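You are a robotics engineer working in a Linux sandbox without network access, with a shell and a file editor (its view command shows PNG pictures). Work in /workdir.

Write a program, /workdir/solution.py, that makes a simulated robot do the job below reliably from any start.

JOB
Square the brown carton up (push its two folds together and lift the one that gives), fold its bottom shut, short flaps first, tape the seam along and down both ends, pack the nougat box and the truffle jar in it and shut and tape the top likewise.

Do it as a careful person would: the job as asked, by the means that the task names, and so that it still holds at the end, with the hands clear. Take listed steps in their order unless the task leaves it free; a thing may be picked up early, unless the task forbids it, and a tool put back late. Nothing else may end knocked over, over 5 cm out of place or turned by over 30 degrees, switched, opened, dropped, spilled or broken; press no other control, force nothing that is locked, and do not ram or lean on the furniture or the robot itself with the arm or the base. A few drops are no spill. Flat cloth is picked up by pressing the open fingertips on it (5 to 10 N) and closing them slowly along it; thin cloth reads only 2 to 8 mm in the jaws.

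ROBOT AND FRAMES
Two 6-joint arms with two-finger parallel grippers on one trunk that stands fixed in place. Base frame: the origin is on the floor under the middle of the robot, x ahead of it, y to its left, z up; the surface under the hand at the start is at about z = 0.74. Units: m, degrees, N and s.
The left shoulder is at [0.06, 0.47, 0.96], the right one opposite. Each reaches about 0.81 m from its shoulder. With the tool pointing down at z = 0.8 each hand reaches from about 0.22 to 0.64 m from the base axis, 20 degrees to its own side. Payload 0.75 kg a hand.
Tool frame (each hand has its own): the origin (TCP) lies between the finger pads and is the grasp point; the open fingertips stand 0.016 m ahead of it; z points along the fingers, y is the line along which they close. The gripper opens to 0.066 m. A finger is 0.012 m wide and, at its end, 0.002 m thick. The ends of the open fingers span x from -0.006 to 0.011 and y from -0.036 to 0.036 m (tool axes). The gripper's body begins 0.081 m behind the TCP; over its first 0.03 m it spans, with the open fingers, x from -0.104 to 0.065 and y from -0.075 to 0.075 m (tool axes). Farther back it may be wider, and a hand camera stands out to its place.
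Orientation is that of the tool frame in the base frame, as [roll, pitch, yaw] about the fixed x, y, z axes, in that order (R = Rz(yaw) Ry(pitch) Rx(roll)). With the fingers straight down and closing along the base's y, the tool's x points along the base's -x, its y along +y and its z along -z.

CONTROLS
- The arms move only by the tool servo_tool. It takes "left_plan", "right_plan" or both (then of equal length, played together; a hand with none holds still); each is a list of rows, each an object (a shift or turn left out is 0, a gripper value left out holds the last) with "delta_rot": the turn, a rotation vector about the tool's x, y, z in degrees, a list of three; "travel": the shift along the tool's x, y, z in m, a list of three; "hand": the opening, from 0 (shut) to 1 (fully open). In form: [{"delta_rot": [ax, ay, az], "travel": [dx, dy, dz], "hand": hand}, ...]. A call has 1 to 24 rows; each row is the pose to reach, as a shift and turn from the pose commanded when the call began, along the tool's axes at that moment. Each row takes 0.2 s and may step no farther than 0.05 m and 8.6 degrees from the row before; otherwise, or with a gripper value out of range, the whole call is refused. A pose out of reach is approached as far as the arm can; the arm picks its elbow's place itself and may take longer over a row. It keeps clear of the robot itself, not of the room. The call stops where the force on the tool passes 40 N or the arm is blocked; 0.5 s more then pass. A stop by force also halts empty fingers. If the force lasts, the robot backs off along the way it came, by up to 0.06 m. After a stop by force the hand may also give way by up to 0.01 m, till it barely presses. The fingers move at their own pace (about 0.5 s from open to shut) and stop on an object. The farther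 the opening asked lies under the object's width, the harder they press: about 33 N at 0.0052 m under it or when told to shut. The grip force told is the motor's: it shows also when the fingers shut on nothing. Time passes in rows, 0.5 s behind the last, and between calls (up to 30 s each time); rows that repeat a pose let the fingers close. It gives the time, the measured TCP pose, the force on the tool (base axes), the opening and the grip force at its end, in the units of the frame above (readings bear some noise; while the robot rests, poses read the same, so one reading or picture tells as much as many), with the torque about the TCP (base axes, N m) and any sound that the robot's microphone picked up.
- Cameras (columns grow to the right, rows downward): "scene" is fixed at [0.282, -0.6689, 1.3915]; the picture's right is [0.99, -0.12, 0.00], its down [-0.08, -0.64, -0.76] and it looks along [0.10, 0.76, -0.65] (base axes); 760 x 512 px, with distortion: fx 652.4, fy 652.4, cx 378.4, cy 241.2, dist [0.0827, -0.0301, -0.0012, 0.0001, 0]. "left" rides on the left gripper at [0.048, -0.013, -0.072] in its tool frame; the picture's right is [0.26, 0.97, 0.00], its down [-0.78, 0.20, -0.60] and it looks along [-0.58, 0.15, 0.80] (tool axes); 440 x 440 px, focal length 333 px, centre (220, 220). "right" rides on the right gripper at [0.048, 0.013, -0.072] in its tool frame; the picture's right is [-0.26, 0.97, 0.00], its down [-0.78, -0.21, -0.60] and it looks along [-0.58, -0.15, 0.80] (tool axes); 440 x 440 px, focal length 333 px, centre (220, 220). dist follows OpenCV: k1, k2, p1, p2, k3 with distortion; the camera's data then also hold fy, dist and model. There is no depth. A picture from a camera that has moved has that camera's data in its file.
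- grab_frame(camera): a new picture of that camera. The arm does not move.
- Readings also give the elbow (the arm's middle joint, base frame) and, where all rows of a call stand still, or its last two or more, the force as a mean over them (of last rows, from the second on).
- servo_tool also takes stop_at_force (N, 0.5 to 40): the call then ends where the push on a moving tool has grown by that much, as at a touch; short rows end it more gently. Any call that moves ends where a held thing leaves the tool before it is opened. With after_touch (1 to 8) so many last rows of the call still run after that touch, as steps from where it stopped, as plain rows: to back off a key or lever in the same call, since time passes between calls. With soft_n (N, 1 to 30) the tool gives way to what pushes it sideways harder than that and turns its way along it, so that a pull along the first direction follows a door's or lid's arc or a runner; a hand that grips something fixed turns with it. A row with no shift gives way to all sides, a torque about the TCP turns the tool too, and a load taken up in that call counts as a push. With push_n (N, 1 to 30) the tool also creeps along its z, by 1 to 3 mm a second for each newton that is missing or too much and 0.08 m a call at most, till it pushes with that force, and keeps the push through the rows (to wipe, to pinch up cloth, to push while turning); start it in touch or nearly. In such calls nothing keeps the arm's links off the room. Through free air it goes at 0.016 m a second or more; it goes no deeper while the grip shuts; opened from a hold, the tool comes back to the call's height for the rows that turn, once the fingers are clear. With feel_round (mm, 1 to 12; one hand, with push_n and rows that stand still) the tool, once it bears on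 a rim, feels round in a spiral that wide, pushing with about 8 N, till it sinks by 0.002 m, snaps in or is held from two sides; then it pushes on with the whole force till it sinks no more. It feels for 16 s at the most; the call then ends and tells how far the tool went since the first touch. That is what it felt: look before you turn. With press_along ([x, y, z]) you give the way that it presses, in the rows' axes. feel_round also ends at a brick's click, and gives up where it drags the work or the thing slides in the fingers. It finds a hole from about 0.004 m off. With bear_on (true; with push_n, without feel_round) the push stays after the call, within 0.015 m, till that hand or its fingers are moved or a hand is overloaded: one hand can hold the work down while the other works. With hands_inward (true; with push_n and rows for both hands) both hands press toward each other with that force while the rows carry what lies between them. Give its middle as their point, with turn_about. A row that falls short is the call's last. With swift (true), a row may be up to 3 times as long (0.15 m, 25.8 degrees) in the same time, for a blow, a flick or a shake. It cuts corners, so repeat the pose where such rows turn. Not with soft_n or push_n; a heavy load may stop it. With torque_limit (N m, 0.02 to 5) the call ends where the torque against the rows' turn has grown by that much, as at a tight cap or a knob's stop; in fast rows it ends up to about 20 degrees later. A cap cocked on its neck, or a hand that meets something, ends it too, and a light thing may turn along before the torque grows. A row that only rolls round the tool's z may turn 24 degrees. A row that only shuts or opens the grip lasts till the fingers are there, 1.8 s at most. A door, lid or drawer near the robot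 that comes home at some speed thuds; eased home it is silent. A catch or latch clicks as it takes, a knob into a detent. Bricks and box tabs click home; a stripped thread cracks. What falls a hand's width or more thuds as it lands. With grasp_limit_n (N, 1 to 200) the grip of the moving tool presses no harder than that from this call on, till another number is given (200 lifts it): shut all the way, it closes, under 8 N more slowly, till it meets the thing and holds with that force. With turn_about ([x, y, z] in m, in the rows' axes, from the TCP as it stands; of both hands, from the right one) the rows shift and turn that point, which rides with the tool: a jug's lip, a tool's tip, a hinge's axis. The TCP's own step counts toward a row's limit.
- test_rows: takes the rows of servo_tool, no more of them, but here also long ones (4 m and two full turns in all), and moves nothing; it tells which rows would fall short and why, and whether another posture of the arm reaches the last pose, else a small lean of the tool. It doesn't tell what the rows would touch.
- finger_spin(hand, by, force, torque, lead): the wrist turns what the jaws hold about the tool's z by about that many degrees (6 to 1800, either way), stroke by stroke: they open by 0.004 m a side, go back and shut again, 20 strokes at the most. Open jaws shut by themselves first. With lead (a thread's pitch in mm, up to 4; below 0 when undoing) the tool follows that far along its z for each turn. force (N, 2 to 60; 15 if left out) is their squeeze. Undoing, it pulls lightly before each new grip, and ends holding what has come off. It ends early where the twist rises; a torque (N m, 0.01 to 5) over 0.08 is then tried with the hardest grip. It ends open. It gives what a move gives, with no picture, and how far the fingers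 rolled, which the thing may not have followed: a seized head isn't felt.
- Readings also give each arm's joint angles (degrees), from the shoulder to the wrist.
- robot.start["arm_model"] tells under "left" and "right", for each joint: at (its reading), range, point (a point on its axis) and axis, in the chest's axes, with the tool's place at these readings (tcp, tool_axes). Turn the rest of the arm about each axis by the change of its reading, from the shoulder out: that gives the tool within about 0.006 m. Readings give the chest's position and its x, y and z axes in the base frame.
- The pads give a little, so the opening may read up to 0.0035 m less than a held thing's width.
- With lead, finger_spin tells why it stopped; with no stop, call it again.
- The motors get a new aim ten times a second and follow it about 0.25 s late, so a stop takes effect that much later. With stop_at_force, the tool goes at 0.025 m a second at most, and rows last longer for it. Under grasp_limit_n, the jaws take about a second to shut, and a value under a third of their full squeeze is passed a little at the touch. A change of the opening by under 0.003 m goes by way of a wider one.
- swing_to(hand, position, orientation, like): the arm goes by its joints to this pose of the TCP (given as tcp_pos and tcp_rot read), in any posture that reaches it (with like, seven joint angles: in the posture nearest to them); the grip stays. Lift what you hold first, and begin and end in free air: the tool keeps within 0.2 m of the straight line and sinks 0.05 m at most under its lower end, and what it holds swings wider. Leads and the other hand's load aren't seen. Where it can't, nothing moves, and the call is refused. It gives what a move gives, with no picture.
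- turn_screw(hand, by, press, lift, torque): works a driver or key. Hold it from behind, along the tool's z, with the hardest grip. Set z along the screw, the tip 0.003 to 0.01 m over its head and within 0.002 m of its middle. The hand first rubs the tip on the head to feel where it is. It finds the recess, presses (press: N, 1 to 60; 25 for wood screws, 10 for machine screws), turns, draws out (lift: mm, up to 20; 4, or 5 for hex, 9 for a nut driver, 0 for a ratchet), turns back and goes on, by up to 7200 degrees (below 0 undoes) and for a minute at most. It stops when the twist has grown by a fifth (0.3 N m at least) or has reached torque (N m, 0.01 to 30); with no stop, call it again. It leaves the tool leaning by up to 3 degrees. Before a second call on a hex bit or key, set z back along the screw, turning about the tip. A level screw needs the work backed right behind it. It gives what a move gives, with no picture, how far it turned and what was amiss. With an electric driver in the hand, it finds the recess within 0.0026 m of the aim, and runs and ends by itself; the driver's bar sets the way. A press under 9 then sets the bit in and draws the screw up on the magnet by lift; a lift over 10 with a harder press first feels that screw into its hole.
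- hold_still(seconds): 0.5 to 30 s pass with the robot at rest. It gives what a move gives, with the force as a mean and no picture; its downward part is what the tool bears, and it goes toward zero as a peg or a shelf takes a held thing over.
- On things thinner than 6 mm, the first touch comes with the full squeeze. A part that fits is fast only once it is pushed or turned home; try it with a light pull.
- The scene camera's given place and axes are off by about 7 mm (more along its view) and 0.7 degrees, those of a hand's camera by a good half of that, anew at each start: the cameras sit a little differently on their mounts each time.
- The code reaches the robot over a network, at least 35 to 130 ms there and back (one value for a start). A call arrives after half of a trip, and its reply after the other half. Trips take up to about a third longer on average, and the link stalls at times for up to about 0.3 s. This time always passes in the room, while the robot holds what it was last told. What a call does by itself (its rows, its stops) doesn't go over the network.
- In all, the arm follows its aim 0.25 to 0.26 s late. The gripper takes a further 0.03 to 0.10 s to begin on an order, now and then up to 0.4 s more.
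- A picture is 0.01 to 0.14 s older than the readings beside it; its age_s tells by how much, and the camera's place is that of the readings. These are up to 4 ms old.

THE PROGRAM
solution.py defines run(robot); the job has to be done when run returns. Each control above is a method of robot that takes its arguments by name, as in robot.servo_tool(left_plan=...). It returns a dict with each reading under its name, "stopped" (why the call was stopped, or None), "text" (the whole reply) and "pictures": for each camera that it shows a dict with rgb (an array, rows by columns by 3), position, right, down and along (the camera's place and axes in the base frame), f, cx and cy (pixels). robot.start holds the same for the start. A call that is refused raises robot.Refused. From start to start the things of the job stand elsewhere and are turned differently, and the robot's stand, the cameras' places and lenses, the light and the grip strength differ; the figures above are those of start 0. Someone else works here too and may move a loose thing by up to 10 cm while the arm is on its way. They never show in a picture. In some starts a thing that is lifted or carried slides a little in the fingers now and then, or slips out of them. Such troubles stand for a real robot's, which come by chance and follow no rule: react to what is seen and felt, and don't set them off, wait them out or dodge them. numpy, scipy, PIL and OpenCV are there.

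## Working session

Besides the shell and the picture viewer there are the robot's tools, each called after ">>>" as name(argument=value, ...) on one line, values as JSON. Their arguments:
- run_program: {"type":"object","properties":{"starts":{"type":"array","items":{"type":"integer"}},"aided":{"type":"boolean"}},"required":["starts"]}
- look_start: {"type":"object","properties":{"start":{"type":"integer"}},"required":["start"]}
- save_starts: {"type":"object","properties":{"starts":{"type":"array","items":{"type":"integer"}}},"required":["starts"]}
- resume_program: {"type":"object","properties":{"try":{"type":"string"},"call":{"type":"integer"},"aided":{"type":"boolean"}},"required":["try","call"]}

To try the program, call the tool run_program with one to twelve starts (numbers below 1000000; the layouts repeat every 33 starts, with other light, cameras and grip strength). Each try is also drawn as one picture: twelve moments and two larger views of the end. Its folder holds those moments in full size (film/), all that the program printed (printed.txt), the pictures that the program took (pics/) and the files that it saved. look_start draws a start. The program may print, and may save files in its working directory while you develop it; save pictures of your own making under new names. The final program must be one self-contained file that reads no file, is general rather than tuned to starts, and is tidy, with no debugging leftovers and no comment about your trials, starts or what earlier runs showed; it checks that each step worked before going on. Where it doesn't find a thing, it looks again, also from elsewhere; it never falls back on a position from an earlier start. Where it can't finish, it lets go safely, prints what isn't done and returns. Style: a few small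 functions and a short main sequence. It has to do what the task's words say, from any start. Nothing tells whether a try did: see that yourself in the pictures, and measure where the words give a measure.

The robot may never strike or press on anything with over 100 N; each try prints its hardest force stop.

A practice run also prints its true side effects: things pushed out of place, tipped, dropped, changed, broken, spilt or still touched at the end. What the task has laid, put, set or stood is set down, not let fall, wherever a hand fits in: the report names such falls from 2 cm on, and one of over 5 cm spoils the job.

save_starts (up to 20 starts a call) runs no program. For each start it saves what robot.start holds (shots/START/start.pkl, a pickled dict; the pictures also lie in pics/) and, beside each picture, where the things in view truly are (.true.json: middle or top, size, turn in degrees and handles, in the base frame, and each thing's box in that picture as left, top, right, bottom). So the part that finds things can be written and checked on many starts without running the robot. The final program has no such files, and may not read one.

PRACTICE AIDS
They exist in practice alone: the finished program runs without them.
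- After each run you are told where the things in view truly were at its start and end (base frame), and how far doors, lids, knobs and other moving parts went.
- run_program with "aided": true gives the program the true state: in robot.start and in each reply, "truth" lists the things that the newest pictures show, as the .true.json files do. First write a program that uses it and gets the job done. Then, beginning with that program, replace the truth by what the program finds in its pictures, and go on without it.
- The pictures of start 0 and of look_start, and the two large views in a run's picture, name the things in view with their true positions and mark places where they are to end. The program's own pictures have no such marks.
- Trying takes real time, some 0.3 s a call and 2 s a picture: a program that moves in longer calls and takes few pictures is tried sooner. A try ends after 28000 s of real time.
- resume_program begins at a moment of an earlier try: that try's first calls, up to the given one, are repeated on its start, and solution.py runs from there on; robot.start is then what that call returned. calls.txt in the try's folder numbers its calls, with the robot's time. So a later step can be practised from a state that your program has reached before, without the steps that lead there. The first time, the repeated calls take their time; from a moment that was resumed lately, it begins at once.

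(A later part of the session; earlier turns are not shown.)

>>> run_program(starts=[210,268,270,238,221,309,226,222,255,267,307,219])

```text
start 210: the program ran to its end; ended at 574 s after 290 calls; force stops 0; side effects: none; picture: runs/089_start210/film.png
truly, at the start (base frame, m): brown carton middle [0.445, -0.009, 0.742], turned -93.0 degrees; nougat box middle [0.356, 0.296, 0.757], turned -23.0 degrees; brown carton inside top [0.4, -0.006, 0.813], turned -93.0 degrees; truffle jar middle [0.439, -0.283, 0.776], turned 128.0 degrees; brown carton back bottom flap middle [0.35, -0.143, 0.751], turned to 0.0 degrees (shut 90.0, open 0.0); brown carton back wall middle [0.437, -0.148, 0.751], turned to 178.0 degrees (shut 90.0, open 0.0); brown carton front bottom flap middle [0.358, -0.004, 0.742], turned to 0.0 degrees (shut 90.0, open 0.0); brown carton left bottom flap middle [0.364, 0.026, 0.748], turned to 0.0 degrees (shut 90.0, open 0.0); brown carton back top flap middle [0.523, -0.153, 0.751], turned to 0.0 degrees (shut 90.0, open 0.0); brown carton left wall middle [0.446, 0.021, 0.748], turned to 2.0 degrees (shut 90.0, open 0.0); brown carton front top flap middle [0.531, -0.014, 0.742], turned to 0.0 degrees (shut 90.0, open 0.0); brown carton left top flap middle [0.529, 0.017, 0.748], turned to 0.0 degrees (shut 90.0, open 0.0)
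truly, at the end (base frame, m): brown carton middle [0.445, -0.009, 0.742], turned -93.0 degrees; nougat box middle [0.356, 0.391, 0.757], turned -179.0 degrees; truffle jar middle [0.334, -0.541, 0.776], turned -7.0 degrees; red tape gun middle [0.546, -0.468, 0.769], turned -18.0 degrees; brown carton right wall middle [0.435, -0.179, 0.744], turned to 2.0 degrees (shut 90.0, open 0.0); brown carton back bottom flap middle [0.35, -0.143, 0.751], turned to 0.0 degrees (shut 90.0, open 0.0); brown carton back wall middle [0.437, -0.148, 0.751], turned to 178.0 degrees (shut 90.0, open 0.0)
truly, parts that move: brown carton back bottom flap turns from 90 (shut) to 0 (open) degrees: 0 at the start, 0 to 0 on the way, 0 at the end; brown carton back wall turns from 90 (shut) to 0 (open) degrees: 178 at the start, 178 to 178 on the way, 178 at the end; brown carton front bottom flap turns from 90 (shut) to 0 (open) degrees: 0 at the start, 0 to 0 on the way, 0 at the end; brown carton left bottom flap turns from 90 (shut) to 0 (open) degrees: 0 at the start, 0 to 0 on the way, 0 at the end; brown carton back top flap turns from 90 (shut) to 0 (open) degrees: 0 at the start, 0 to 0 on the way, 0 at the end; brown carton left wall turns from 90 (shut) to 0 (open) degrees: 2 at the start, 2 to 2 on the way, 2 at the end; brown carton front top flap turns from 90 (shut) to 0 (open) degrees: 0 at the start, 0 to 0 on the way, 0 at the end; brown carton left top flap turns from 90 (shut) to 0 (open) degrees: 0 at the start, 0 to 0 on the way, 0 at the end
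While lining the flat carton up: the flat carton is no longer where it was.
While lining the flat carton up: the flat carton is no longer where it was.
While lining the flat carton up: the flat carton is no longer where it was.
While lining the flat carton up: the flat carton is no longer where it was.
While lining the flat carton up: the flat carton is no longer where it was.
While lining the flat carton up: the flat carton is no longer where it was.
Not done: lining the flat carton up, squaring the carton, standing the carton up, folding the short bottom flaps, turning the carton for taping, folding the long bottom flaps, taping the bottom, turning the carton over, spreading the long flaps, packing the nougat box, packing the truffle jar, folding the short top flaps, folding the long top flaps, taping the top, putting the tape gun back

start 268: the program ran to its end; ended at 1608 s after 701 calls; force stops 0; side effects: none; picture: runs/089_start268/film.png
truly, at the start (base frame, m): nougat box middle [0.369, 0.284, 0.757], turned -163.0 degrees; brown carton inside top [0.262, 0.057, 0.813], turned -66.0 degrees; truffle jar middle [0.335, -0.243, 0.776], turned 74.0 degrees; brown carton back bottom flap middle [0.281, -0.088, 0.751], turned to 0.0 degrees (shut 90.0, open 0.0); brown carton right bottom flap middle [0.297, -0.114, 0.744], turned to -0.0 degrees (shut 90.0, open 0.0); brown carton back wall middle [0.36, -0.053, 0.751], turned to 178.0 degrees (shut 90.0, open 0.0); brown carton left top flap middle [0.366, 0.136, 0.748], turned to 0.0 degrees (shut 90.0, open 0.0); brown carton right wall middle [0.372, -0.081, 0.744], turned to 2.0 degrees (shut 90.0, open 0.0); brown carton front bottom flap middle [0.224, 0.04, 0.742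], turned to 0.0 degrees (shut 90.0, open 0.0); brown carton front top flap middle [0.382, 0.11, 0.742], turned to 0.0 degrees (shut 90.0, open 0.0); brown carton left bottom flap middle [0.215, 0.069, 0.748], turned to 0.0 degrees (shut 90.0, open 0.0); brown carton back top flap middle [0.439, -0.018, 0.751], turned to 0.0 degrees (shut 90.0, open 0.0); brown carton left wall middle [0.291, 0.102, 0.748], turned to 2.0 degrees (shut 90.0, open 0.0); brown carton right top flap middle [0.447, -0.047, 0.744], turned to -0.0 degrees (shut 90.0, open 0.0); white wine bottle middle [0.787, 0.47, 0.89], turned -99.0 degrees; red wine bottle middle [0.795, 0.57, 0.89], turned -83.0 degrees
truly, at the end (base frame, m): brown carton middle [0.343, -0.095, 0.792], turned 157.0 degrees; red tape gun middle [0.399, -0.41, 0.769], turned 17.0 degrees
truly, parts that move: brown carton back bottom flap turns from 90 (shut) to 0 (open) degrees: 0 at the start, -12.3 to 90.4 on the way, 90 at the end; brown carton right bottom flap turns from 90 (shut) to 0 (open) degrees: -0 at the start, -0 to 138.3 on the way, 89.7 at the end; brown carton back wall turns from 90 (shut) to 0 (open) degrees: 178 at the start, 45 to 178 on the way, 90.4 at the end; brown carton left top flap turns from 90 (shut) to 0 (open) degrees: 0 at the start, 0 to 140.4 on the way, 90 at the end; brown carton right wall turns from 90 (shut) to 0 (open) degrees: 2 at the start, 2 to 135 on the way, 89.6 at the end; brown carton front bottom flap turns from 90 (shut) to 0 (open) degrees: 0 at the start, -2.2 to 90.4 on the way, 90 at the end; brown carton front top flap turns from 90 (shut) to 0 (open) degrees: 0 at the start, -111.4 to 90.4 on the way, 90.3 at the end; brown carton left bottom flap turns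 from 90 (shut) to 0 (open) degrees: 0 at the start, 0 to 138.4 on the way, 89.7 at the end

start 270: the program ran to its end; ended at 1548 s after 695 calls; force stops 0; side effects: none; picture: runs/089_start270/film.png
truly, at the start (base frame, m): brown carton middle [0.432, 0.104, 0.742], turned -75.0 degrees; nougat box middle [0.514, 0.321, 0.757], turned 102.0 degrees; brown carton inside top [0.389, 0.092, 0.813], turned -75.0 degrees; truffle jar middle [0.356, -0.245, 0.776], turned 146.0 degrees; brown carton back bottom flap middle [0.386, -0.054, 0.751], turned to 0.0 degrees (shut 90.0, open 0.0); brown carton back wall middle [0.47, -0.031, 0.751], turned to 178.0 degrees (shut 90.0, open 0.0); brown carton front bottom flap middle [0.349, 0.081, 0.742], turned to 0.0 degrees (shut 90.0, open 0.0); brown carton left wall middle [0.424, 0.133, 0.748], turned to 2.0 degrees (shut 90.0, open 0.0); brown carton left top flap middle [0.504, 0.155, 0.748], turned to 0.0 degrees (shut 90.0, open 0.0); brown carton left bottom flap middle [0.345, 0.111, 0.748], turned to 0.0 degrees (shut 90.0, open 0.0); brown carton front top flap middle [0.515, 0.127, 0.742], turned to 0.0 degrees (shut 90.0, open 0.0); brown carton back top flap middle [0.553, -0.008, 0.751], turned to 0.0 degrees (shut 90.0, open 0.0); red tape gun middle [0.584, -0.299, 0.769], turned -2.0 degrees; leaflet middle [0.762, 0.045, 0.873], turned -78.0 degrees
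truly, at the end (base frame, m): brown carton middle [0.349, -0.1, 0.792], turned 157.0 degrees; truffle jar middle [0.386, -0.003, 0.779], turned -145.0 degrees; red tape gun middle [0.587, -0.306, 0.769], turned -4.0 degrees; brown carton front top flap middle [0.363, -0.067, 0.843], turned to 90.3 degrees (shut 90.0, open 0.0)
truly, parts that move: brown carton back bottom flap turns from 90 (shut) to 0 (open) degrees: 0 at the start, -12.7 to 90.4 on the way, 90 at the end; brown carton back wall turns from 90 (shut) to 0 (open) degrees: 178 at the start, 45 to 178 on the way, 90.5 at the end; brown carton front bottom flap turns from 90 (shut) to 0 (open) degrees: 0 at the start, -1.4 to 90.4 on the way, 90 at the end; brown carton left wall turns from 90 (shut) to 0 (open) degrees: 2 at the start, 2 to 135 on the way, 89.5 at the end; brown carton left top flap turns from 90 (shut) to 0 (open) degrees: 0 at the start, 0 to 141 on the way, 90 at the end; brown carton left bottom flap turns from 90 (shut) to 0 (open) degrees: 0 at the start, 0 to 138.8 on the way, 89.7 at the end; brown carton front top flap turns from 90 (shut) to 0 (open) degrees: 0 at the start, -112.9 to 90.4 on the way, 90.3 at the end; brown carton back top flap turns from 90 (shut) to 0 (open) degrees: 0 at the start, -106.6 to 90.4 on the way, 90.3 at the end

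start 238: the program ran to its end; ended at 1524 s after 690 calls; force stops 0; side effects: none; picture: runs/089_start238/film.png
truly, at the start (base frame, m): brown carton middle [0.455, -0.03, 0.742], turned -90.0 degrees; nougat box middle [0.426, 0.117, 0.757], turned 6.0 degrees; brown carton inside top [0.41, -0.03, 0.813], turned -90.0 degrees; truffle jar middle [0.402, -0.317, 0.776], turned 110.0 degrees; brown carton left bottom flap middle [0.373, 0.0, 0.748], turned to 0.0 degrees (shut 90.0, open 0.0); brown carton back bottom flap middle [0.369, -0.17, 0.751], turned to 0.0 degrees (shut 90.0, open 0.0); brown carton right bottom flap middle [0.373, -0.2, 0.744], turned to -0.0 degrees (shut 90.0, open 0.0); brown carton front bottom flap middle [0.369, -0.03, 0.742], turned to 0.0 degrees (shut 90.0, open 0.0); brown carton back wall middle [0.455, -0.17, 0.751], turned to 178.0 degrees (shut 90.0, open 0.0); brown carton left wall middle [0.455, 0.0, 0.748], turned to 2.0 degrees (shut 90.0, open 0.0); brown carton right wall middle [0.455, -0.2, 0.744], turned to 2.0 degrees (shut 90.0, open 0.0); brown carton back top flap middle [0.541, -0.17, 0.751], turned to 0.0 degrees (shut 90.0, open 0.0); brown carton right top flap middle [0.538, -0.2, 0.744], turned to -0.0 degrees (shut 90.0, open 0.0); brown carton left top flap middle [0.537, 0.0, 0.748], turned to 0.0 degrees (shut 90.0, open 0.0); brown carton front top flap middle [0.541, -0.03, 0.742], turned to 0.0 degrees (shut 90.0, open 0.0); red tape gun middle [0.489, -0.466, 0.769], turned 10.0 degrees
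truly, at the end (base frame, m): brown carton middle [0.348, -0.095, 0.792], turned 156.0 degrees; red tape gun middle [0.489, -0.467, 0.769], turned 9.0 degrees
truly, parts that move: brown carton left bottom flap turns from 90 (shut) to 0 (open) degrees: 0 at the start, 0 to 138.4 on the way, 89.7 at the end; brown carton back bottom flap turns from 90 (shut) to 0 (open) degrees: 0 at the start, -12 to 90.4 on the way, 90 at the end; brown carton right bottom flap turns from 90 (shut) to 0 (open) degrees: -0 at the start, -0 to 138.4 on the way, 89.7 at the end; brown carton front bottom flap turns from 90 (shut) to 0 (open) degrees: 0 at the start, -1.5 to 90.4 on the way, 90 at the end; brown carton back wall turns from 90 (shut) to 0 (open) degrees: 178 at the start, 45 to 178 on the way, 90.1 at the end; brown carton left wall turns from 90 (shut) to 0 (open) degrees: 2 at the start, 2 to 135 on the way, 89.9 at the end; brown carton right wall turns from 90 (shut) to 0 (open) degrees: 2 at the start, 2 to 135 on the way, 89.9 at the end; brown carton back top flap turns from 90 (shut) to 0 (open) degrees: 0 at the start, -107 to 90.4 on the way, 90.3 at the end

start 221: the program ran to its end; ended at 1607 s after 702 calls; force stops 0; side effects: none; picture: runs/089_start221/film.png
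truly, at the start (base frame, m): brown carton middle [0.446, 0.091, 0.742], turned -86.0 degrees; nougat box middle [0.528, 0.405, 0.757], turned -125.0 degrees; brown carton inside top [0.401, 0.088, 0.813], turned -86.0 degrees; truffle jar middle [0.514, -0.182, 0.776], turned 17.0 degrees; brown carton left bottom flap middle [0.361, 0.116, 0.748], turned to 0.0 degrees (shut 90.0, open 0.0); brown carton left wall middle [0.444, 0.121, 0.748], turned to 2.0 degrees (shut 90.0, open 0.0); brown carton front bottom flap middle [0.359, 0.085, 0.742], turned to 0.0 degrees (shut 90.0, open 0.0); brown carton left top flap middle [0.526, 0.126, 0.748], turned to 0.0 degrees (shut 90.0, open 0.0); brown carton front top flap middle [0.532, 0.096, 0.742], turned to 0.0 degrees (shut 90.0, open 0.0); brown carton back bottom flap middle [0.368, -0.054, 0.751], turned to 0.0 degrees (shut 90.0, open 0.0)
truly, at the end (base frame, m): brown carton middle [0.36, -0.097, 0.792], turned 156.0 degrees; red tape gun middle [0.542, -0.323, 0.769], turned -9.0 degrees
truly, parts that move: brown carton left bottom flap turns from 90 (shut) to 0 (open) degrees: 0 at the start, 0 to 138.5 on the way, 89.7 at the end; brown carton left wall turns from 90 (shut) to 0 (open) degrees: 2 at the start, 2 to 135 on the way, 89.6 at the end; brown carton front bottom flap turns from 90 (shut) to 0 (open) degrees: 0 at the start, -1.5 to 90.4 on the way, 90 at the end; brown carton left top flap turns from 90 (shut) to 0 (open) degrees: 0 at the start, 0 to 140.9 on the way, 90 at the end; brown carton front top flap turns from 90 (shut) to 0 (open) degrees: 0 at the start, -111.8 to 90.4 on the way, 90.3 at the end; brown carton back bottom flap turns from 90 (shut) to 0 (open) degrees: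 0 at the start, -11.2 to 90.4 on the way, 90 at the end; brown carton back wall turns from 90 (shut) to 0 (open) degrees: 178 at the start, 45 to 178 on the way, 90.4 at the end; brown carton right bottom flap turns from 90 (shut) to 0 (open) degrees: -0 at the start, -0 to 138.7 on the way, 89.7 at the end
While moving the nougat box aside: the nougat box is no longer where it was.

start 309: the program ran to its end; ended at 1555 s after 697 calls; force stops 0; side effects: none; picture: runs/089_start309/film.png
truly, at the start (base frame, m): brown carton middle [0.445, -0.009, 0.742], turned -93.0 degrees; nougat box middle [0.356, 0.295, 0.757], turned -23.0 degrees; brown carton inside top [0.4, -0.006, 0.813], turned -93.0 degrees; truffle jar middle [0.439, -0.283, 0.776], turned 128.0 degrees; brown carton back bottom flap middle [0.35, -0.143, 0.751], turned to 0.0 degrees (shut 90.0, open 0.0); brown carton back wall middle [0.436, -0.148, 0.751], turned to 178.0 degrees (shut 90.0, open 0.0); brown carton front bottom flap middle [0.358, -0.004, 0.742], turned to 0.0 degrees (shut 90.0, open 0.0); brown carton left bottom flap middle [0.364, 0.026, 0.748], turned to 0.0 degrees (shut 90.0, open 0.0); brown carton back top flap middle [0.523, -0.153, 0.751], turned to 0.0 degrees (shut 90.0, open 0.0); brown carton left wall middle [0.446, 0.021, 0.748], turned to 2.0 degrees (shut 90.0, open 0.0); brown carton front top flap middle [0.531, -0.014, 0.742], turned to 0.0 degrees (shut 90.0, open 0.0); brown carton left top flap middle [0.529, 0.017, 0.748], turned to 0.0 degrees (shut 90.0, open 0.0); red tape gun middle [0.536, -0.431, 0.769], turned -4.0 degrees
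truly, at the end (base frame, m): brown carton middle [0.35, -0.091, 0.792], turned 157.0 degrees; red tape gun middle [0.538, -0.432, 0.769], turned -4.0 degrees
truly, parts that move: brown carton back bottom flap turns from 90 (shut) to 0 (open) degrees: 0 at the start, -13.1 to 90.4 on the way, 90 at the end; brown carton back wall turns from 90 (shut) to 0 (open) degrees: 178 at the start, 45 to 178 on the way, 90.1 at the end; brown carton front bottom flap turns from 90 (shut) to 0 (open) degrees: 0 at the start, -1.5 to 90.4 on the way, 90 at the end; brown carton left bottom flap turns from 90 (shut) to 0 (open) degrees: 0 at the start, 0 to 138.8 on the way, 89.7 at the end; brown carton back top flap turns from 90 (shut) to 0 (open) degrees: 0 at the start, -106.9 to 90.5 on the way, 90.3 at the end; brown carton left wall turns from 90 (shut) to 0 (open) degrees: 2 at the start, 2 to 135 on the way, 89.9 at the end; brown carton front top flap turns from 90 (shut) to 0 (open) degrees: 0 at the start, -112.3 to 90.4 on the way, 90.3 at the end; brown carton left top flap turns from 90 (shut) to 0 (open) degrees: 0 at the start, 0 to 141.5 on the way, 90 at the end
While taping the top: the tape gun slipped out of the fingers.

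start 226: the program ran to its end; ended at 1513 s after 689 calls; force stops 0; side effects: none; picture: runs/089_start226/film.png
truly, at the start (base frame, m): brown carton middle [0.405, 0.07, 0.742], turned -90.0 degrees; nougat box middle [0.414, 0.23, 0.757], turned 32.0 degrees; brown carton inside top [0.36, 0.07, 0.813], turned -90.0 degrees; truffle jar middle [0.406, -0.21, 0.776], turned 97.0 degrees; brown carton back bottom flap middle [0.319, -0.07, 0.751], turned to 0.0 degrees (shut 90.0, open 0.0); brown carton right bottom flap middle [0.323, -0.1, 0.744], turned to -0.0 degrees (shut 90.0, open 0.0); brown carton back wall middle [0.405, -0.07, 0.751], turned to 178.0 degrees (shut 90.0, open 0.0); brown carton right wall middle [0.405, -0.1, 0.744], turned to 2.0 degrees (shut 90.0, open 0.0); brown carton left bottom flap middle [0.323, 0.1, 0.748], turned to 0.0 degrees (shut 90.0, open 0.0); brown carton left wall middle [0.405, 0.1, 0.748], turned to 2.0 degrees (shut 90.0, open 0.0); brown carton front bottom flap middle [0.319, 0.07, 0.742], turned to 0.0 degrees (shut 90.0, open 0.0); brown carton left top flap middle [0.487, 0.1, 0.748], turned to 0.0 degrees (shut 90.0, open 0.0); brown carton back top flap middle [0.491, -0.07, 0.751], turned to 0.0 degrees (shut 90.0, open 0.0); brown carton right top flap middle [0.487, -0.1, 0.744], turned to -0.0 degrees (shut 90.0, open 0.0); brown carton front top flap middle [0.491, 0.07, 0.742], turned to 0.0 degrees (shut 90.0, open 0.0); red tape gun middle [0.439, -0.366, 0.769], turned 10.0 degrees
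truly, at the end (base frame, m): brown carton middle [0.346, -0.094, 0.792], turned 157.0 degrees; red tape gun middle [0.444, -0.367, 0.769], turned 9.0 degrees; brown carton front top flap middle [0.36, -0.061, 0.843], turned to 90.3 degrees (shut 90.0, open 0.0)
truly, parts that move: brown carton back bottom flap turns from 90 (shut) to 0 (open) degrees: 0 at the start, -11.6 to 90.4 on the way, 90 at the end; brown carton right bottom flap turns from 90 (shut) to 0 (open) degrees: -0 at the start, -0 to 138.6 on the way, 89.7 at the end; brown carton back wall turns from 90 (shut) to 0 (open) degrees: 178 at the start, 45 to 178 on the way, 90.6 at the end; brown carton right wall turns from 90 (shut) to 0 (open) degrees: 2 at the start, 2 to 135 on the way, 89.4 at the end; brown carton left bottom flap turns from 90 (shut) to 0 (open) degrees: 0 at the start, 0 to 138.5 on the way, 89.7 at the end; brown carton left wall turns from 90 (shut) to 0 (open) degrees: 2 at the start, 2 to 135 on the way, 89.4 at the end; brown carton front bottom flap turns from 90 (shut) to 0 (open) degrees: 0 at the start, -0.9 to 90.4 on the way, 90 at the end; brown carton left top flap turns from 90 (shut) to 0 (open) degrees: 0 at the start, 0 to 140.8 on the way, 90 at the end

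start 222: the program ran to its end; ended at 1623 s after 704 calls; force stops 0; side effects: none; picture: runs/089_start222/film.png
truly, at the start (base frame, m): brown carton middle [0.361, 0.145, 0.742], turned -13.0 degrees; nougat box middle [0.394, 0.418, 0.757], turned -79.0 degrees; brown carton inside top [0.352, 0.102, 0.813], turned -13.0 degrees; truffle jar middle [0.371, -0.068, 0.776], turned -92.0 degrees; brown carton front bottom flap middle [0.343, 0.061, 0.742], turned to 0.0 degrees (shut 90.0, open 0.0); brown carton left bottom flap middle [0.314, 0.071, 0.748], turned to 0.0 degrees (shut 90.0, open 0.0); brown carton back bottom flap middle [0.479, 0.031, 0.751], turned to 0.0 degrees (shut 90.0, open 0.0); brown carton left wall middle [0.332, 0.152, 0.748], turned to 2.0 degrees (shut 90.0, open 0.0); brown carton left top flap middle [0.35, 0.232, 0.748], turned to 0.0 degrees (shut 90.0, open 0.0); brown carton back wall middle [0.498, 0.115, 0.751], turned to 178.0 degrees (shut 90.0, open 0.0); brown carton front top flap middle [0.38, 0.23, 0.742], turned to 0.0 degrees (shut 90.0, open 0.0); brown carton back top flap middle [0.517, 0.199, 0.751], turned to 0.0 degrees (shut 90.0, open 0.0); red tape gun middle [0.514, -0.241, 0.769], turned 20.0 degrees; brown carton right top flap middle [0.545, 0.189, 0.744], turned to -0.0 degrees (shut 90.0, open 0.0)
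truly, at the end (base frame, m): brown carton middle [0.353, -0.095, 0.792], turned 157.0 degrees; red tape gun middle [0.522, -0.245, 0.769], turned 19.0 degrees; brown carton front top flap middle [0.367, -0.062, 0.843], turned to 90.3 degrees (shut 90.0, open 0.0)
truly, parts that move: brown carton front bottom flap turns from 90 (shut) to 0 (open) degrees: 0 at the start, -0.8 to 90.4 on the way, 90 at the end; brown carton left bottom flap turns from 90 (shut) to 0 (open) degrees: 0 at the start, 0 to 138.7 on the way, 89.7 at the end; brown carton back bottom flap turns from 90 (shut) to 0 (open) degrees: 0 at the start, -12.1 to 90.4 on the way, 90 at the end; brown carton left wall turns from 90 (shut) to 0 (open) degrees: 2 at the start, 2 to 135 on the way, 89.9 at the end; brown carton left top flap turns from 90 (shut) to 0 (open) degrees: 0 at the start, 0 to 141.1 on the way, 90 at the end; brown carton back wall turns from 90 (shut) to 0 (open) degrees: 178 at the start, 45 to 178 on the way, 90.1 at the end; brown carton front top flap turns from 90 (shut) to 0 (open) degrees: 0 at the start, -111.1 to 90.5 on the way, 90.3 at the end; brown carton back top flap turns from 90 (shut) to 0 (open) degrees: 0 at the start, -108.1 to 90.5 on the way, 90.3 at the end

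start 255: the program ran to its end; ended at 213 s after 135 calls; force stops 0; side effects: none; picture: runs/089_start255/film.png
truly, at the start (base frame, m): brown carton middle [0.361, 0.145, 0.742], turned -13.0 degrees; nougat box middle [0.394, 0.418, 0.757], turned -79.0 degrees; brown carton inside top [0.352, 0.102, 0.813], turned -13.0 degrees; truffle jar middle [0.371, -0.068, 0.776], turned -92.0 degrees; brown carton front bottom flap middle [0.343, 0.061, 0.742], turned to 0.0 degrees (shut 90.0, open 0.0); brown carton left bottom flap middle [0.314, 0.071, 0.748], turned to 0.0 degrees (shut 90.0, open 0.0); brown carton back bottom flap middle [0.479, 0.031, 0.751], turned to 0.0 degrees (shut 90.0, open 0.0); brown carton left wall middle [0.332, 0.152, 0.748], turned to 2.0 degrees (shut 90.0, open 0.0); brown carton back wall middle [0.498, 0.115, 0.751], turned to 178.0 degrees (shut 90.0, open 0.0); brown carton front top flap middle [0.38, 0.23, 0.742], turned to 0.0 degrees (shut 90.0, open 0.0); brown carton left top flap middle [0.35, 0.232, 0.748], turned to 0.0 degrees (shut 90.0, open 0.0); brown carton back top flap middle [0.517, 0.199, 0.751], turned to 0.0 degrees (shut 90.0, open 0.0); red tape gun middle [0.514, -0.241, 0.769], turned 20.0 degrees; leaflet middle [0.764, 0.164, 0.873], turned -90.0 degrees; white wine bottle middle [0.837, 0.57, 0.89], turned -99.0 degrees
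truly, at the end (base frame, m): brown carton middle [0.361, 0.145, 0.742], turned -13.0 degrees; nougat box middle [0.394, 0.418, 0.757], turned -79.0 degrees; brown carton inside top [0.352, 0.102, 0.813], turned -13.0 degrees; truffle jar middle [0.371, -0.068, 0.776], turned -92.0 degrees; brown carton back bottom flap middle [0.479, 0.031, 0.751], turned to 0.0 degrees (shut 90.0, open 0.0); red tape gun middle [0.514, -0.241, 0.769], turned 20.0 degrees; brown carton left top flap middle [0.35, 0.232, 0.748], turned to 0.0 degrees (shut 90.0, open 0.0); brown carton front top flap middle [0.38, 0.23, 0.742], turned to 0.0 degrees (shut 90.0, open 0.0); brown carton back wall middle [0.498, 0.115, 0.751], turned to 178.0 degrees (shut 90.0, open 0.0); brown carton front bottom flap middle [0.343, 0.061, 0.742], turned to 0.0 degrees (shut 90.0, open 0.0); brown carton left bottom flap middle [0.314, 0.071, 0.748], turned to 0.0 degrees (shut 90.0, open 0.0); brown carton left wall middle [0.332, 0.152, 0.748], turned to 2.0 degrees (shut 90.0, open 0.0); brown carton back top flap middle [0.517, 0.199, 0.751], turned to 0.0 degrees (shut 90.0, open 0.0)
truly, parts that move: brown carton front bottom flap turns from 90 (shut) to 0 (open) degrees: 0 at the start, 0 to 0 on the way, 0 at the end; brown carton left bottom flap turns from 90 (shut) to 0 (open) degrees: 0 at the start, 0 to 0 on the way, 0 at the end; brown carton back bottom flap turns from 90 (shut) to 0 (open) degrees: 0 at the start, 0 to 0 on the way, 0 at the end; brown carton left wall turns from 90 (shut) to 0 (open) degrees: 2 at the start, 2 to 2 on the way, 2 at the end; brown carton back wall turns from 90 (shut) to 0 (open) degrees: 178 at the start, 178 to 178 on the way, 178 at the end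; brown carton front top flap turns from 90 (shut) to 0 (open) degrees: 0 at the start, 0 to 0 on the way, 0 at the end; brown carton left top flap turns from 90 (shut) to 0 (open) degrees: 0 at the start, 0 to 0 on the way, 0 at the end; brown carton back top flap turns from 90 (shut) to 0 (open) degrees: 0 at the start, 0 to 0 on the way, 0 at the end
While finding the things: stopped in row 13 (right hand): the arm was blocked; the commanded pose is now the measured one.
While backing off: a move fell short.
While backing off: a move fell short.
While backing off: a move fell short.
While backing off: a move fell short.
While backing off: a move fell short.
While backing off: a move fell short.
Not done: finding the things, moving the tape gun aside, moving the truffle jar aside, moving the nougat box aside, lining the flat carton up, squaring the carton, standing the carton up, folding the short bottom flaps, turning the carton for taping, folding the long bottom flaps, taping the bottom, turning the carton over, spreading the long flaps, packing the nougat box, packing the truffle jar, folding the short top flaps, folding the long top flaps, taping the top, putting the tape gun back

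start 267: the program ran to its end; ended at 1598 s after 694 calls; force stops 0; side effects: none; picture: runs/089_start267/film.png
truly, at the start (base frame, m): nougat box middle [0.391, 0.363, 0.757], turned -78.0 degrees; brown carton inside top [0.26, 0.151, 0.813], turned -73.0 degrees; truffle jar middle [0.403, -0.203, 0.776], turned 168.0 degrees; brown carton back wall middle [0.345, 0.03, 0.751], turned to 178.0 degrees (shut 90.0, open 0.0); brown carton right wall middle [0.354, 0.001, 0.744], turned to 2.0 degrees (shut 90.0, open 0.0); brown carton back bottom flap middle [0.262, 0.005, 0.751], turned to 0.0 degrees (shut 90.0, open 0.0); brown carton back top flap middle [0.427, 0.056, 0.751], turned to 0.0 degrees (shut 90.0, open 0.0); brown carton right top flap middle [0.432, 0.026, 0.744], turned to -0.0 degrees (shut 90.0, open 0.0); brown carton front bottom flap middle [0.221, 0.138, 0.742], turned to 0.0 degrees (shut 90.0, open 0.0); brown carton front top flap middle [0.385, 0.19, 0.742], turned to 0.0 degrees (shut 90.0, open 0.0); brown carton left wall middle [0.294, 0.193, 0.748], turned to 2.0 degrees (shut 90.0, open 0.0); brown carton left bottom flap middle [0.215, 0.168, 0.748], turned to 0.0 degrees (shut 90.0, open 0.0); brown carton left top flap middle [0.373, 0.217, 0.748], turned to 0.0 degrees (shut 90.0, open 0.0); leaflet middle [0.691, 0.002, 0.873], turned -77.0 degrees; red tape gun middle [0.5, -0.335, 0.769], turned 0.0 degrees
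truly, at the end (base frame, m): brown carton middle [0.34, -0.096, 0.792], turned 158.0 degrees; red tape gun middle [0.502, -0.339, 0.769], turned -1.0 degrees; brown carton front top flap middle [0.353, -0.063, 0.843], turned to 90.3 degrees (shut 90.0, open 0.0)
truly, parts that move: brown carton back wall turns from 90 (shut) to 0 (open) degrees: 178 at the start, 45 to 178 on the way, 90.7 at the end; brown carton right wall turns from 90 (shut) to 0 (open) degrees: 2 at the start, 2 to 135 on the way, 89.3 at the end; brown carton back bottom flap turns from 90 (shut) to 0 (open) degrees: 0 at the start, -12.6 to 90.4 on the way, 90 at the end; brown carton back top flap turns from 90 (shut) to 0 (open) degrees: 0 at the start, -106.8 to 90.4 on the way, 90.3 at the end; brown carton right top flap turns from 90 (shut) to 0 (open) degrees: -0 at the start, -0 to 138.3 on the way, 90 at the end; brown carton front bottom flap turns from 90 (shut) to 0 (open) degrees: 0 at the start, -1.5 to 90.4 on the way, 90 at the end; brown carton front top flap turns from 90 (shut) to 0 (open) degrees: 0 at the start, -112 to 90.4 on the way, 90.3 at the end; brown carton left wall turns from 90 (shut) to 0 (open) degrees: 2 at the start, 2 to 135 on the way, 89.3 at the end

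start 307: the program ran to its end; ended at 1542 s after 688 calls; force stops 0; side effects: none; picture: runs/089_start307/film.png
truly, at the start (base frame, m): brown carton middle [0.436, -0.08, 0.742], turned -59.0 degrees; nougat box middle [0.584, 0.269, 0.757], turned -153.0 degrees; brown carton inside top [0.398, -0.103, 0.813], turned -59.0 degrees; truffle jar middle [0.587, -0.317, 0.776], turned -92.0 degrees; brown carton left wall middle [0.421, -0.054, 0.748], turned to 2.0 degrees (shut 90.0, open 0.0); brown carton left bottom flap middle [0.35, -0.096, 0.748], turned to 0.0 degrees (shut 90.0, open 0.0); brown carton left top flap middle [0.492, -0.012, 0.748], turned to 0.0 degrees (shut 90.0, open 0.0); brown carton back bottom flap middle [0.433, -0.244, 0.751], turned to 0.0 degrees (shut 90.0, open 0.0); brown carton front bottom flap middle [0.362, -0.124, 0.742], turned to 0.0 degrees (shut 90.0, open 0.0); brown carton front top flap middle [0.511, -0.036, 0.742], turned to 0.0 degrees (shut 90.0, open 0.0); brown carton back wall middle [0.507, -0.201, 0.751], turned to 178.0 degrees (shut 90.0, open 0.0); brown carton back top flap middle [0.582, -0.157, 0.751], turned to 0.0 degrees (shut 90.0, open 0.0); red tape gun middle [0.538, -0.49, 0.769], turned 5.0 degrees
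truly, at the end (base frame, m): brown carton middle [0.367, -0.094, 0.792], turned 157.0 degrees; red tape gun middle [0.541, -0.492, 0.769], turned 4.0 degrees
truly, parts that move: brown carton left wall turns from 90 (shut) to 0 (open) degrees: 2 at the start, 2 to 135 on the way, 89.4 at the end; brown carton left bottom flap turns from 90 (shut) to 0 (open) degrees: 0 at the start, 0 to 138.4 on the way, 89.7 at the end; brown carton left top flap turns from 90 (shut) to 0 (open) degrees: 0 at the start, 0 to 140.9 on the way, 90 at the end; brown carton back bottom flap turns from 90 (shut) to 0 (open) degrees: 0 at the start, -10.9 to 90.4 on the way, 90 at the end; brown carton front bottom flap turns from 90 (shut) to 0 (open) degrees: 0 at the start, -1.5 to 90.4 on the way, 90 at the end; brown carton front top flap turns from 90 (shut) to 0 (open) degrees: 0 at the start, -111.5 to 90.4 on the way, 90.3 at the end; brown carton back wall turns from 90 (shut) to 0 (open) degrees: 178 at the start, 45 to 178 on the way, 90.6 at the end; brown carton back top flap turns from 90 (shut) to 0 (open) degrees: 0 at the start, -109.8 to 90.4 on the way, 90.3 at the end

start 219: the program ran to its end; ended at 1583 s after 712 calls; force stops 0; side effects: none; picture: runs/089_start219/film.png
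truly, at the start (base frame, m): brown carton middle [0.344, 0.094, 0.742], turned -94.0 degrees; nougat box middle [0.395, 0.375, 0.757], turned -117.0 degrees; brown carton inside top [0.299, 0.097, 0.813], turned -94.0 degrees; truffle jar middle [0.343, -0.231, 0.776], turned -116.0 degrees; brown carton back wall middle [0.334, -0.046, 0.751], turned to 178.0 degrees (shut 90.0, open 0.0); brown carton back top flap middle [0.42, -0.052, 0.751], turned to 0.0 degrees (shut 90.0, open 0.0); brown carton back bottom flap middle [0.248, -0.04, 0.751], turned to 0.0 degrees (shut 90.0, open 0.0); brown carton front top flap middle [0.43, 0.088, 0.742], turned to 0.0 degrees (shut 90.0, open 0.0); brown carton left wall middle [0.346, 0.124, 0.748], turned to 2.0 degrees (shut 90.0, open 0.0); brown carton front bottom flap middle [0.257, 0.1, 0.742], turned to 0.0 degrees (shut 90.0, open 0.0); brown carton left top flap middle [0.428, 0.118, 0.748], turned to 0.0 degrees (shut 90.0, open 0.0); brown carton left bottom flap middle [0.263, 0.129, 0.748], turned to 0.0 degrees (shut 90.0, open 0.0); red tape gun middle [0.423, -0.411, 0.769], turned 24.0 degrees; leaflet middle [0.744, 0.051, 0.873], turned -71.0 degrees
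truly, at the end (base frame, m): brown carton middle [0.347, -0.098, 0.792], turned 159.0 degrees; red tape gun middle [0.416, -0.412, 0.769], turned 24.0 degrees; brown carton front top flap middle [0.36, -0.064, 0.843], turned to 90.3 degrees (shut 90.0, open 0.0)
truly, parts that move: brown carton back wall turns from 90 (shut) to 0 (open) degrees: 178 at the start, 45 to 178 on the way, 90.4 at the end; brown carton back top flap turns from 90 (shut) to 0 (open) degrees: 0 at the start, -107.4 to 90.4 on the way, 90.3 at the end; brown carton back bottom flap turns from 90 (shut) to 0 (open) degrees: 0 at the start, -12.7 to 90.4 on the way, 90 at the end; brown carton front top flap turns from 90 (shut) to 0 (open) degrees: 0 at the start, -112.1 to 90.4 on the way, 90.3 at the end; brown carton left wall turns from 90 (shut) to 0 (open) degrees: 2 at the start, 2 to 135 on the way, 89.6 at the end; brown carton front bottom flap turns from 90 (shut) to 0 (open) degrees: 0 at the start, -1 to 90.4 on the way, 90 at the end; brown carton left top flap turns from 90 (shut) to 0 (open) degrees: 0 at the start, 0 to 140.1 on the way, 90 at the end; brown carton left bottom flap turns from 90 (shut) to 0 (open) degrees: 0 at the start, 0 to 138.3 on the way, 89.7 at the end
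While packing the nougat box: the nougat box is no longer where it was.
```

View /workdir/runs/089_start255/film.png

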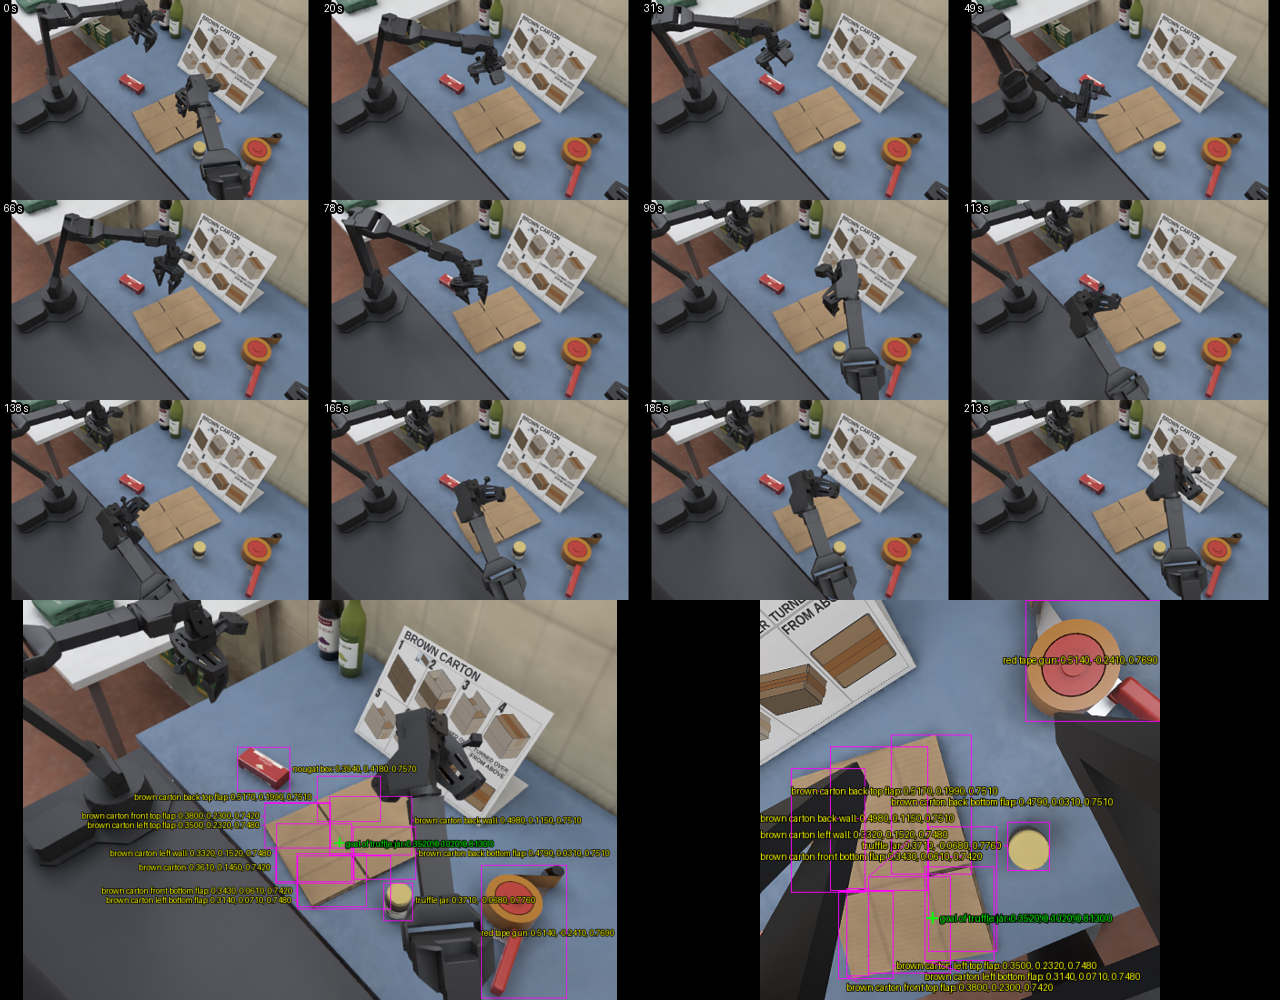

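```bash
cd /workdir && sed -n '98,122p' runs/089_start255/calls.txt | cut -c1-130; cat part/5_motion.py
```

```text
98 166.5 s servo_tool
99 169.0 s servo_tool
100 169.8 s servo_tool
101 170.6 s servo_tool
102 172.3 s servo_tool
103 174.0 s servo_tool
104 174.8 s swing_to
105 176.0 s swing_to
106 176.9 s swing_to
107 178.1 s swing_to
108 178.9 s servo_tool
109 181.3 s servo_tool
110 182.2 s servo_tool
111 183.1 s servo_tool
112 184.8 s servo_tool
113 186.5 s servo_tool
114 187.4 s swing_to
115 188.6 s swing_to
116 189.4 s swing_to
117 190.6 s swing_to
118 191.4 s servo_tool
119 193.9 s servo_tool
120 194.7 s servo_tool
121 195.6 s servo_tool
122 197.2 s servo_tool


# ---------------------------------------------------------------- motion

class Rig:
    """Both arms, their cameras and what is known of the table."""

    def __init__(self, robot):
        self.robot, self.heard = robot, ""
        self.arms = self.left, self.right = Arm("left", 1), Arm("right", -1)
        self.dice = np.random.default_rng(0)
        self.things = {}  # shape: last known state, of all that no hand holds
        self.furniture = [block(pose(0), [0.5, 0, TABLE - 0.5], [1, 1, 0.5]),
                          block(pose(0), [0, 0, 0.5], [0.195, 1, 0.335])]
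        self.furniture += [block(pose(arm.shoulder), 0, [0.07, 0.07, 0.15]) for arm in self.arms]
        self.overview = []  # the first pictures of the table
        self.site = None  # where the carton is worked on
        self.gun_home = self.gun_rest = None  # where the tape gun lay; where it lies between uses
        self.note(robot.start)
        self.relax()

    def note(self, reply):
        for arm in self.arms:
            R = Rotation.from_euler("xyz", reply[f"{arm.name}_tcp_rot"], degrees=True).as_matrix()
            arm.read = pose(reply[f"{arm.name}_tcp_pos"], R)
            arm.gap = reply[f"{arm.name}_finger_gap"]
            arm.posture = reply[f"{arm.name}_joint angles"]
        self.heard += str(reply.get("heard", ""))

    def relax(self):
        """Command both hands to stay where they are, without any push; untwist a flipped wrist."""
        for arm in self.arms:
            arm.lead, arm.lag = arm.joints(arm.tool()), np.zeros(6)
            arm.aim = arm.aim_for(arm.tool(), 0 * Z)
            angles = Rotation.from_matrix(arm.aim[:3, :3]).as_euler("xyz", degrees=True)
            if arm.posture[5] < -5:
                arm.posture = np.insert(arm.joints(arm.aim), 2, 0).tolist()
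            self.note(self.robot.swing_to(hand=arm.name, position=arm.aim[:3, 3].tolist(),
                                          orientation=angles.tolist(), like=arm.posture))

    def move(self, paths, speed=0.1):
        """Lead arms in step through their waypoints: poses, or pairs of a pose and a push."""
        rows = {arm: [] for arm in paths}
        for stage in zip(*paths.values()):
            legs = {arm: (arm.goal, arm.push, *(way if isinstance(way, tuple) else (way, 0 * Z)))
                    for arm, way in zip(paths, stage)}
            count = 1 + int(max(max(*apart(A, B) / [0.2 * speed, 6], np.linalg.norm(b - a) / 3)
                                for A, a, B, b in legs.values()))
            for arm, (A, a, B, b) in legs.items():
                rows[arm] += [arm.aim_for(blend(A, B, share), a + share * (b - a))
                              for share in np.linspace(0, 1, count + 1)[1:]]
        while any(rows.values()):
            self.send({arm: aims[:24] for arm, aims in rows.items()})
            rows = {arm: aims[24:] for arm, aims in rows.items()}

    def sweep(self, ways, *stages, speed=0.05):
        """Move through the waypoints that a function gives as its arguments pass these stages."""
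        for first, last in zip(stages, stages[1:]):
            points = [ways(*values) for values in np.linspace(first, last, 7)[1:]]
            self.move({arm: [point[arm] for point in points] for arm in points[0]}, speed)

    def send(self, rows):
        plans = {}
        for arm, aims in rows.items():
            plans[f"{arm.name}_plan"] = [
                {"travel": step[:3, 3].tolist(), "delta_rot": turn_of(step).tolist(),
                 "hand": arm.opening / OPEN} for step in np.linalg.inv(arm.aim) @ aims]
            arm.aim = aims[-1]
        reply = self.robot.servo_tool(**plans)
        self.note(reply)
        trouble = reply["stopped"] or "out of reach" in reply["text"] and "a move fell short"
        for arm in self.arms:
            if arm.held and arm.gap < 0.005:
                shape, state, grip = arm.held
                arm.hold(None)
                self.things[shape] = np.r_[(arm.tool() @ np.linalg.inv(grip))[:2, 3], state[2:]]
                trouble = f"the {shape.name} slipped out of the fingers"
        if trouble:
            self.relax()
            raise Trouble(trouble)

    def grip(self, arms, opening):
        for arm in arms:
            arm.opening = opening
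        self.send({arm: [arm.aim] for arm in arms})

    def wait(self, seconds=0.5):
        self.note(self.robot.hold_still(seconds=seconds))

    def look(self, arms):
        self.wait()
        pictures = [self.robot.grab_frame(camera=arm.name)["pictures"][arm.name] for arm in arms]
        for arm, picture in zip(arms, pictures):
            if arm.table_colour is None:
                first = self.robot.start["pictures"][arm.name]
                arm.table_colour = table_colour([first["rgb"], picture["rgb"]])
        return [View(arm, picture) for arm, picture in zip(arms, pictures)]

    def other(self, arm):
        return self.right if arm is self.left else self.left

    def parts(self, but=None):
        return [part for shape, state in self.things.items() if shape != but
                for part in shape.parts(state)]

    def room(self, arm, poses):
        """For each pose, how far each of the arm's balls stays from all that is around it."""
        other = self.other(arm)
        own, others = np.vstack([arm.balls(T) for T in poses]), other.balls(other.goal)
        to_other = np.linalg.norm(own[:, None, :3] - others[:, :3], axis=2) - others[:, 3]
        gaps = np.minimum(to_other.min(1), distances(own[:, :3], self.furniture + self.parts()))
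        return (gaps - own[:, 3]).reshape(len(poses), -1)

    def travel(self, arm, goal):
        """Bring a hand to a pose through free air; its way is bowed at random until it is clear."""
        first, last = arm.joints(arm.goal), arm.joints(goal)
        shares = np.linspace(0, 1, 7 + 2 * int(np.abs(last - first).max() / 5))[:, None]
        at_first, at_last = self.room(arm, [arm.goal, goal]) - 0.003
        needed = np.minimum(at_first + 0.1 * shares, at_last + 0.1 * (1 - shares)).clip(max=0.03)
        least_play = min(0, arm.play(first), arm.play(last)) - 0.1
        best_bow, least_fault = np.zeros(6), np.inf
        for stray in np.linspace(0, 40, 400):
            bow = self.dice.uniform(0.7, 1.1) * best_bow + self.dice.normal(0, stray ** 0.75, 6)
            q = first + shares * (last - first + 4 * (1 - shares) * bow)
            path = [arm.chain(angles)[0] for angles in q]
            lack = np.r_[(needed - self.room(arm, path)).max(1), (least_play - arm.play(q)) / 200]
            if lack.max() <= stray / 3000:
                return self.move({arm: path[2::2]}, 0.18)
            if lack.clip(0).sum() < least_fault:
                best_bow, least_fault = bow, lack.clip(0).sum()
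        raise Trouble(f"the {arm.name} hand finds no free way")

    def choose(self, options):
        """Of pairs of an arm and a path, the one with most joint play and room at its ends."""
        def merit(option):
            arm, path = option[:2]
            room = self.room(arm, [path[0], path[-1]])[:, 2:].min()
            return min(arm.ease(path), 10 + 700 * room, 25)

        best = max(options, key=merit)
        if best[0].ease(best[1]) < 0:
            raise Trouble("the work is out of reach")
        return best
```

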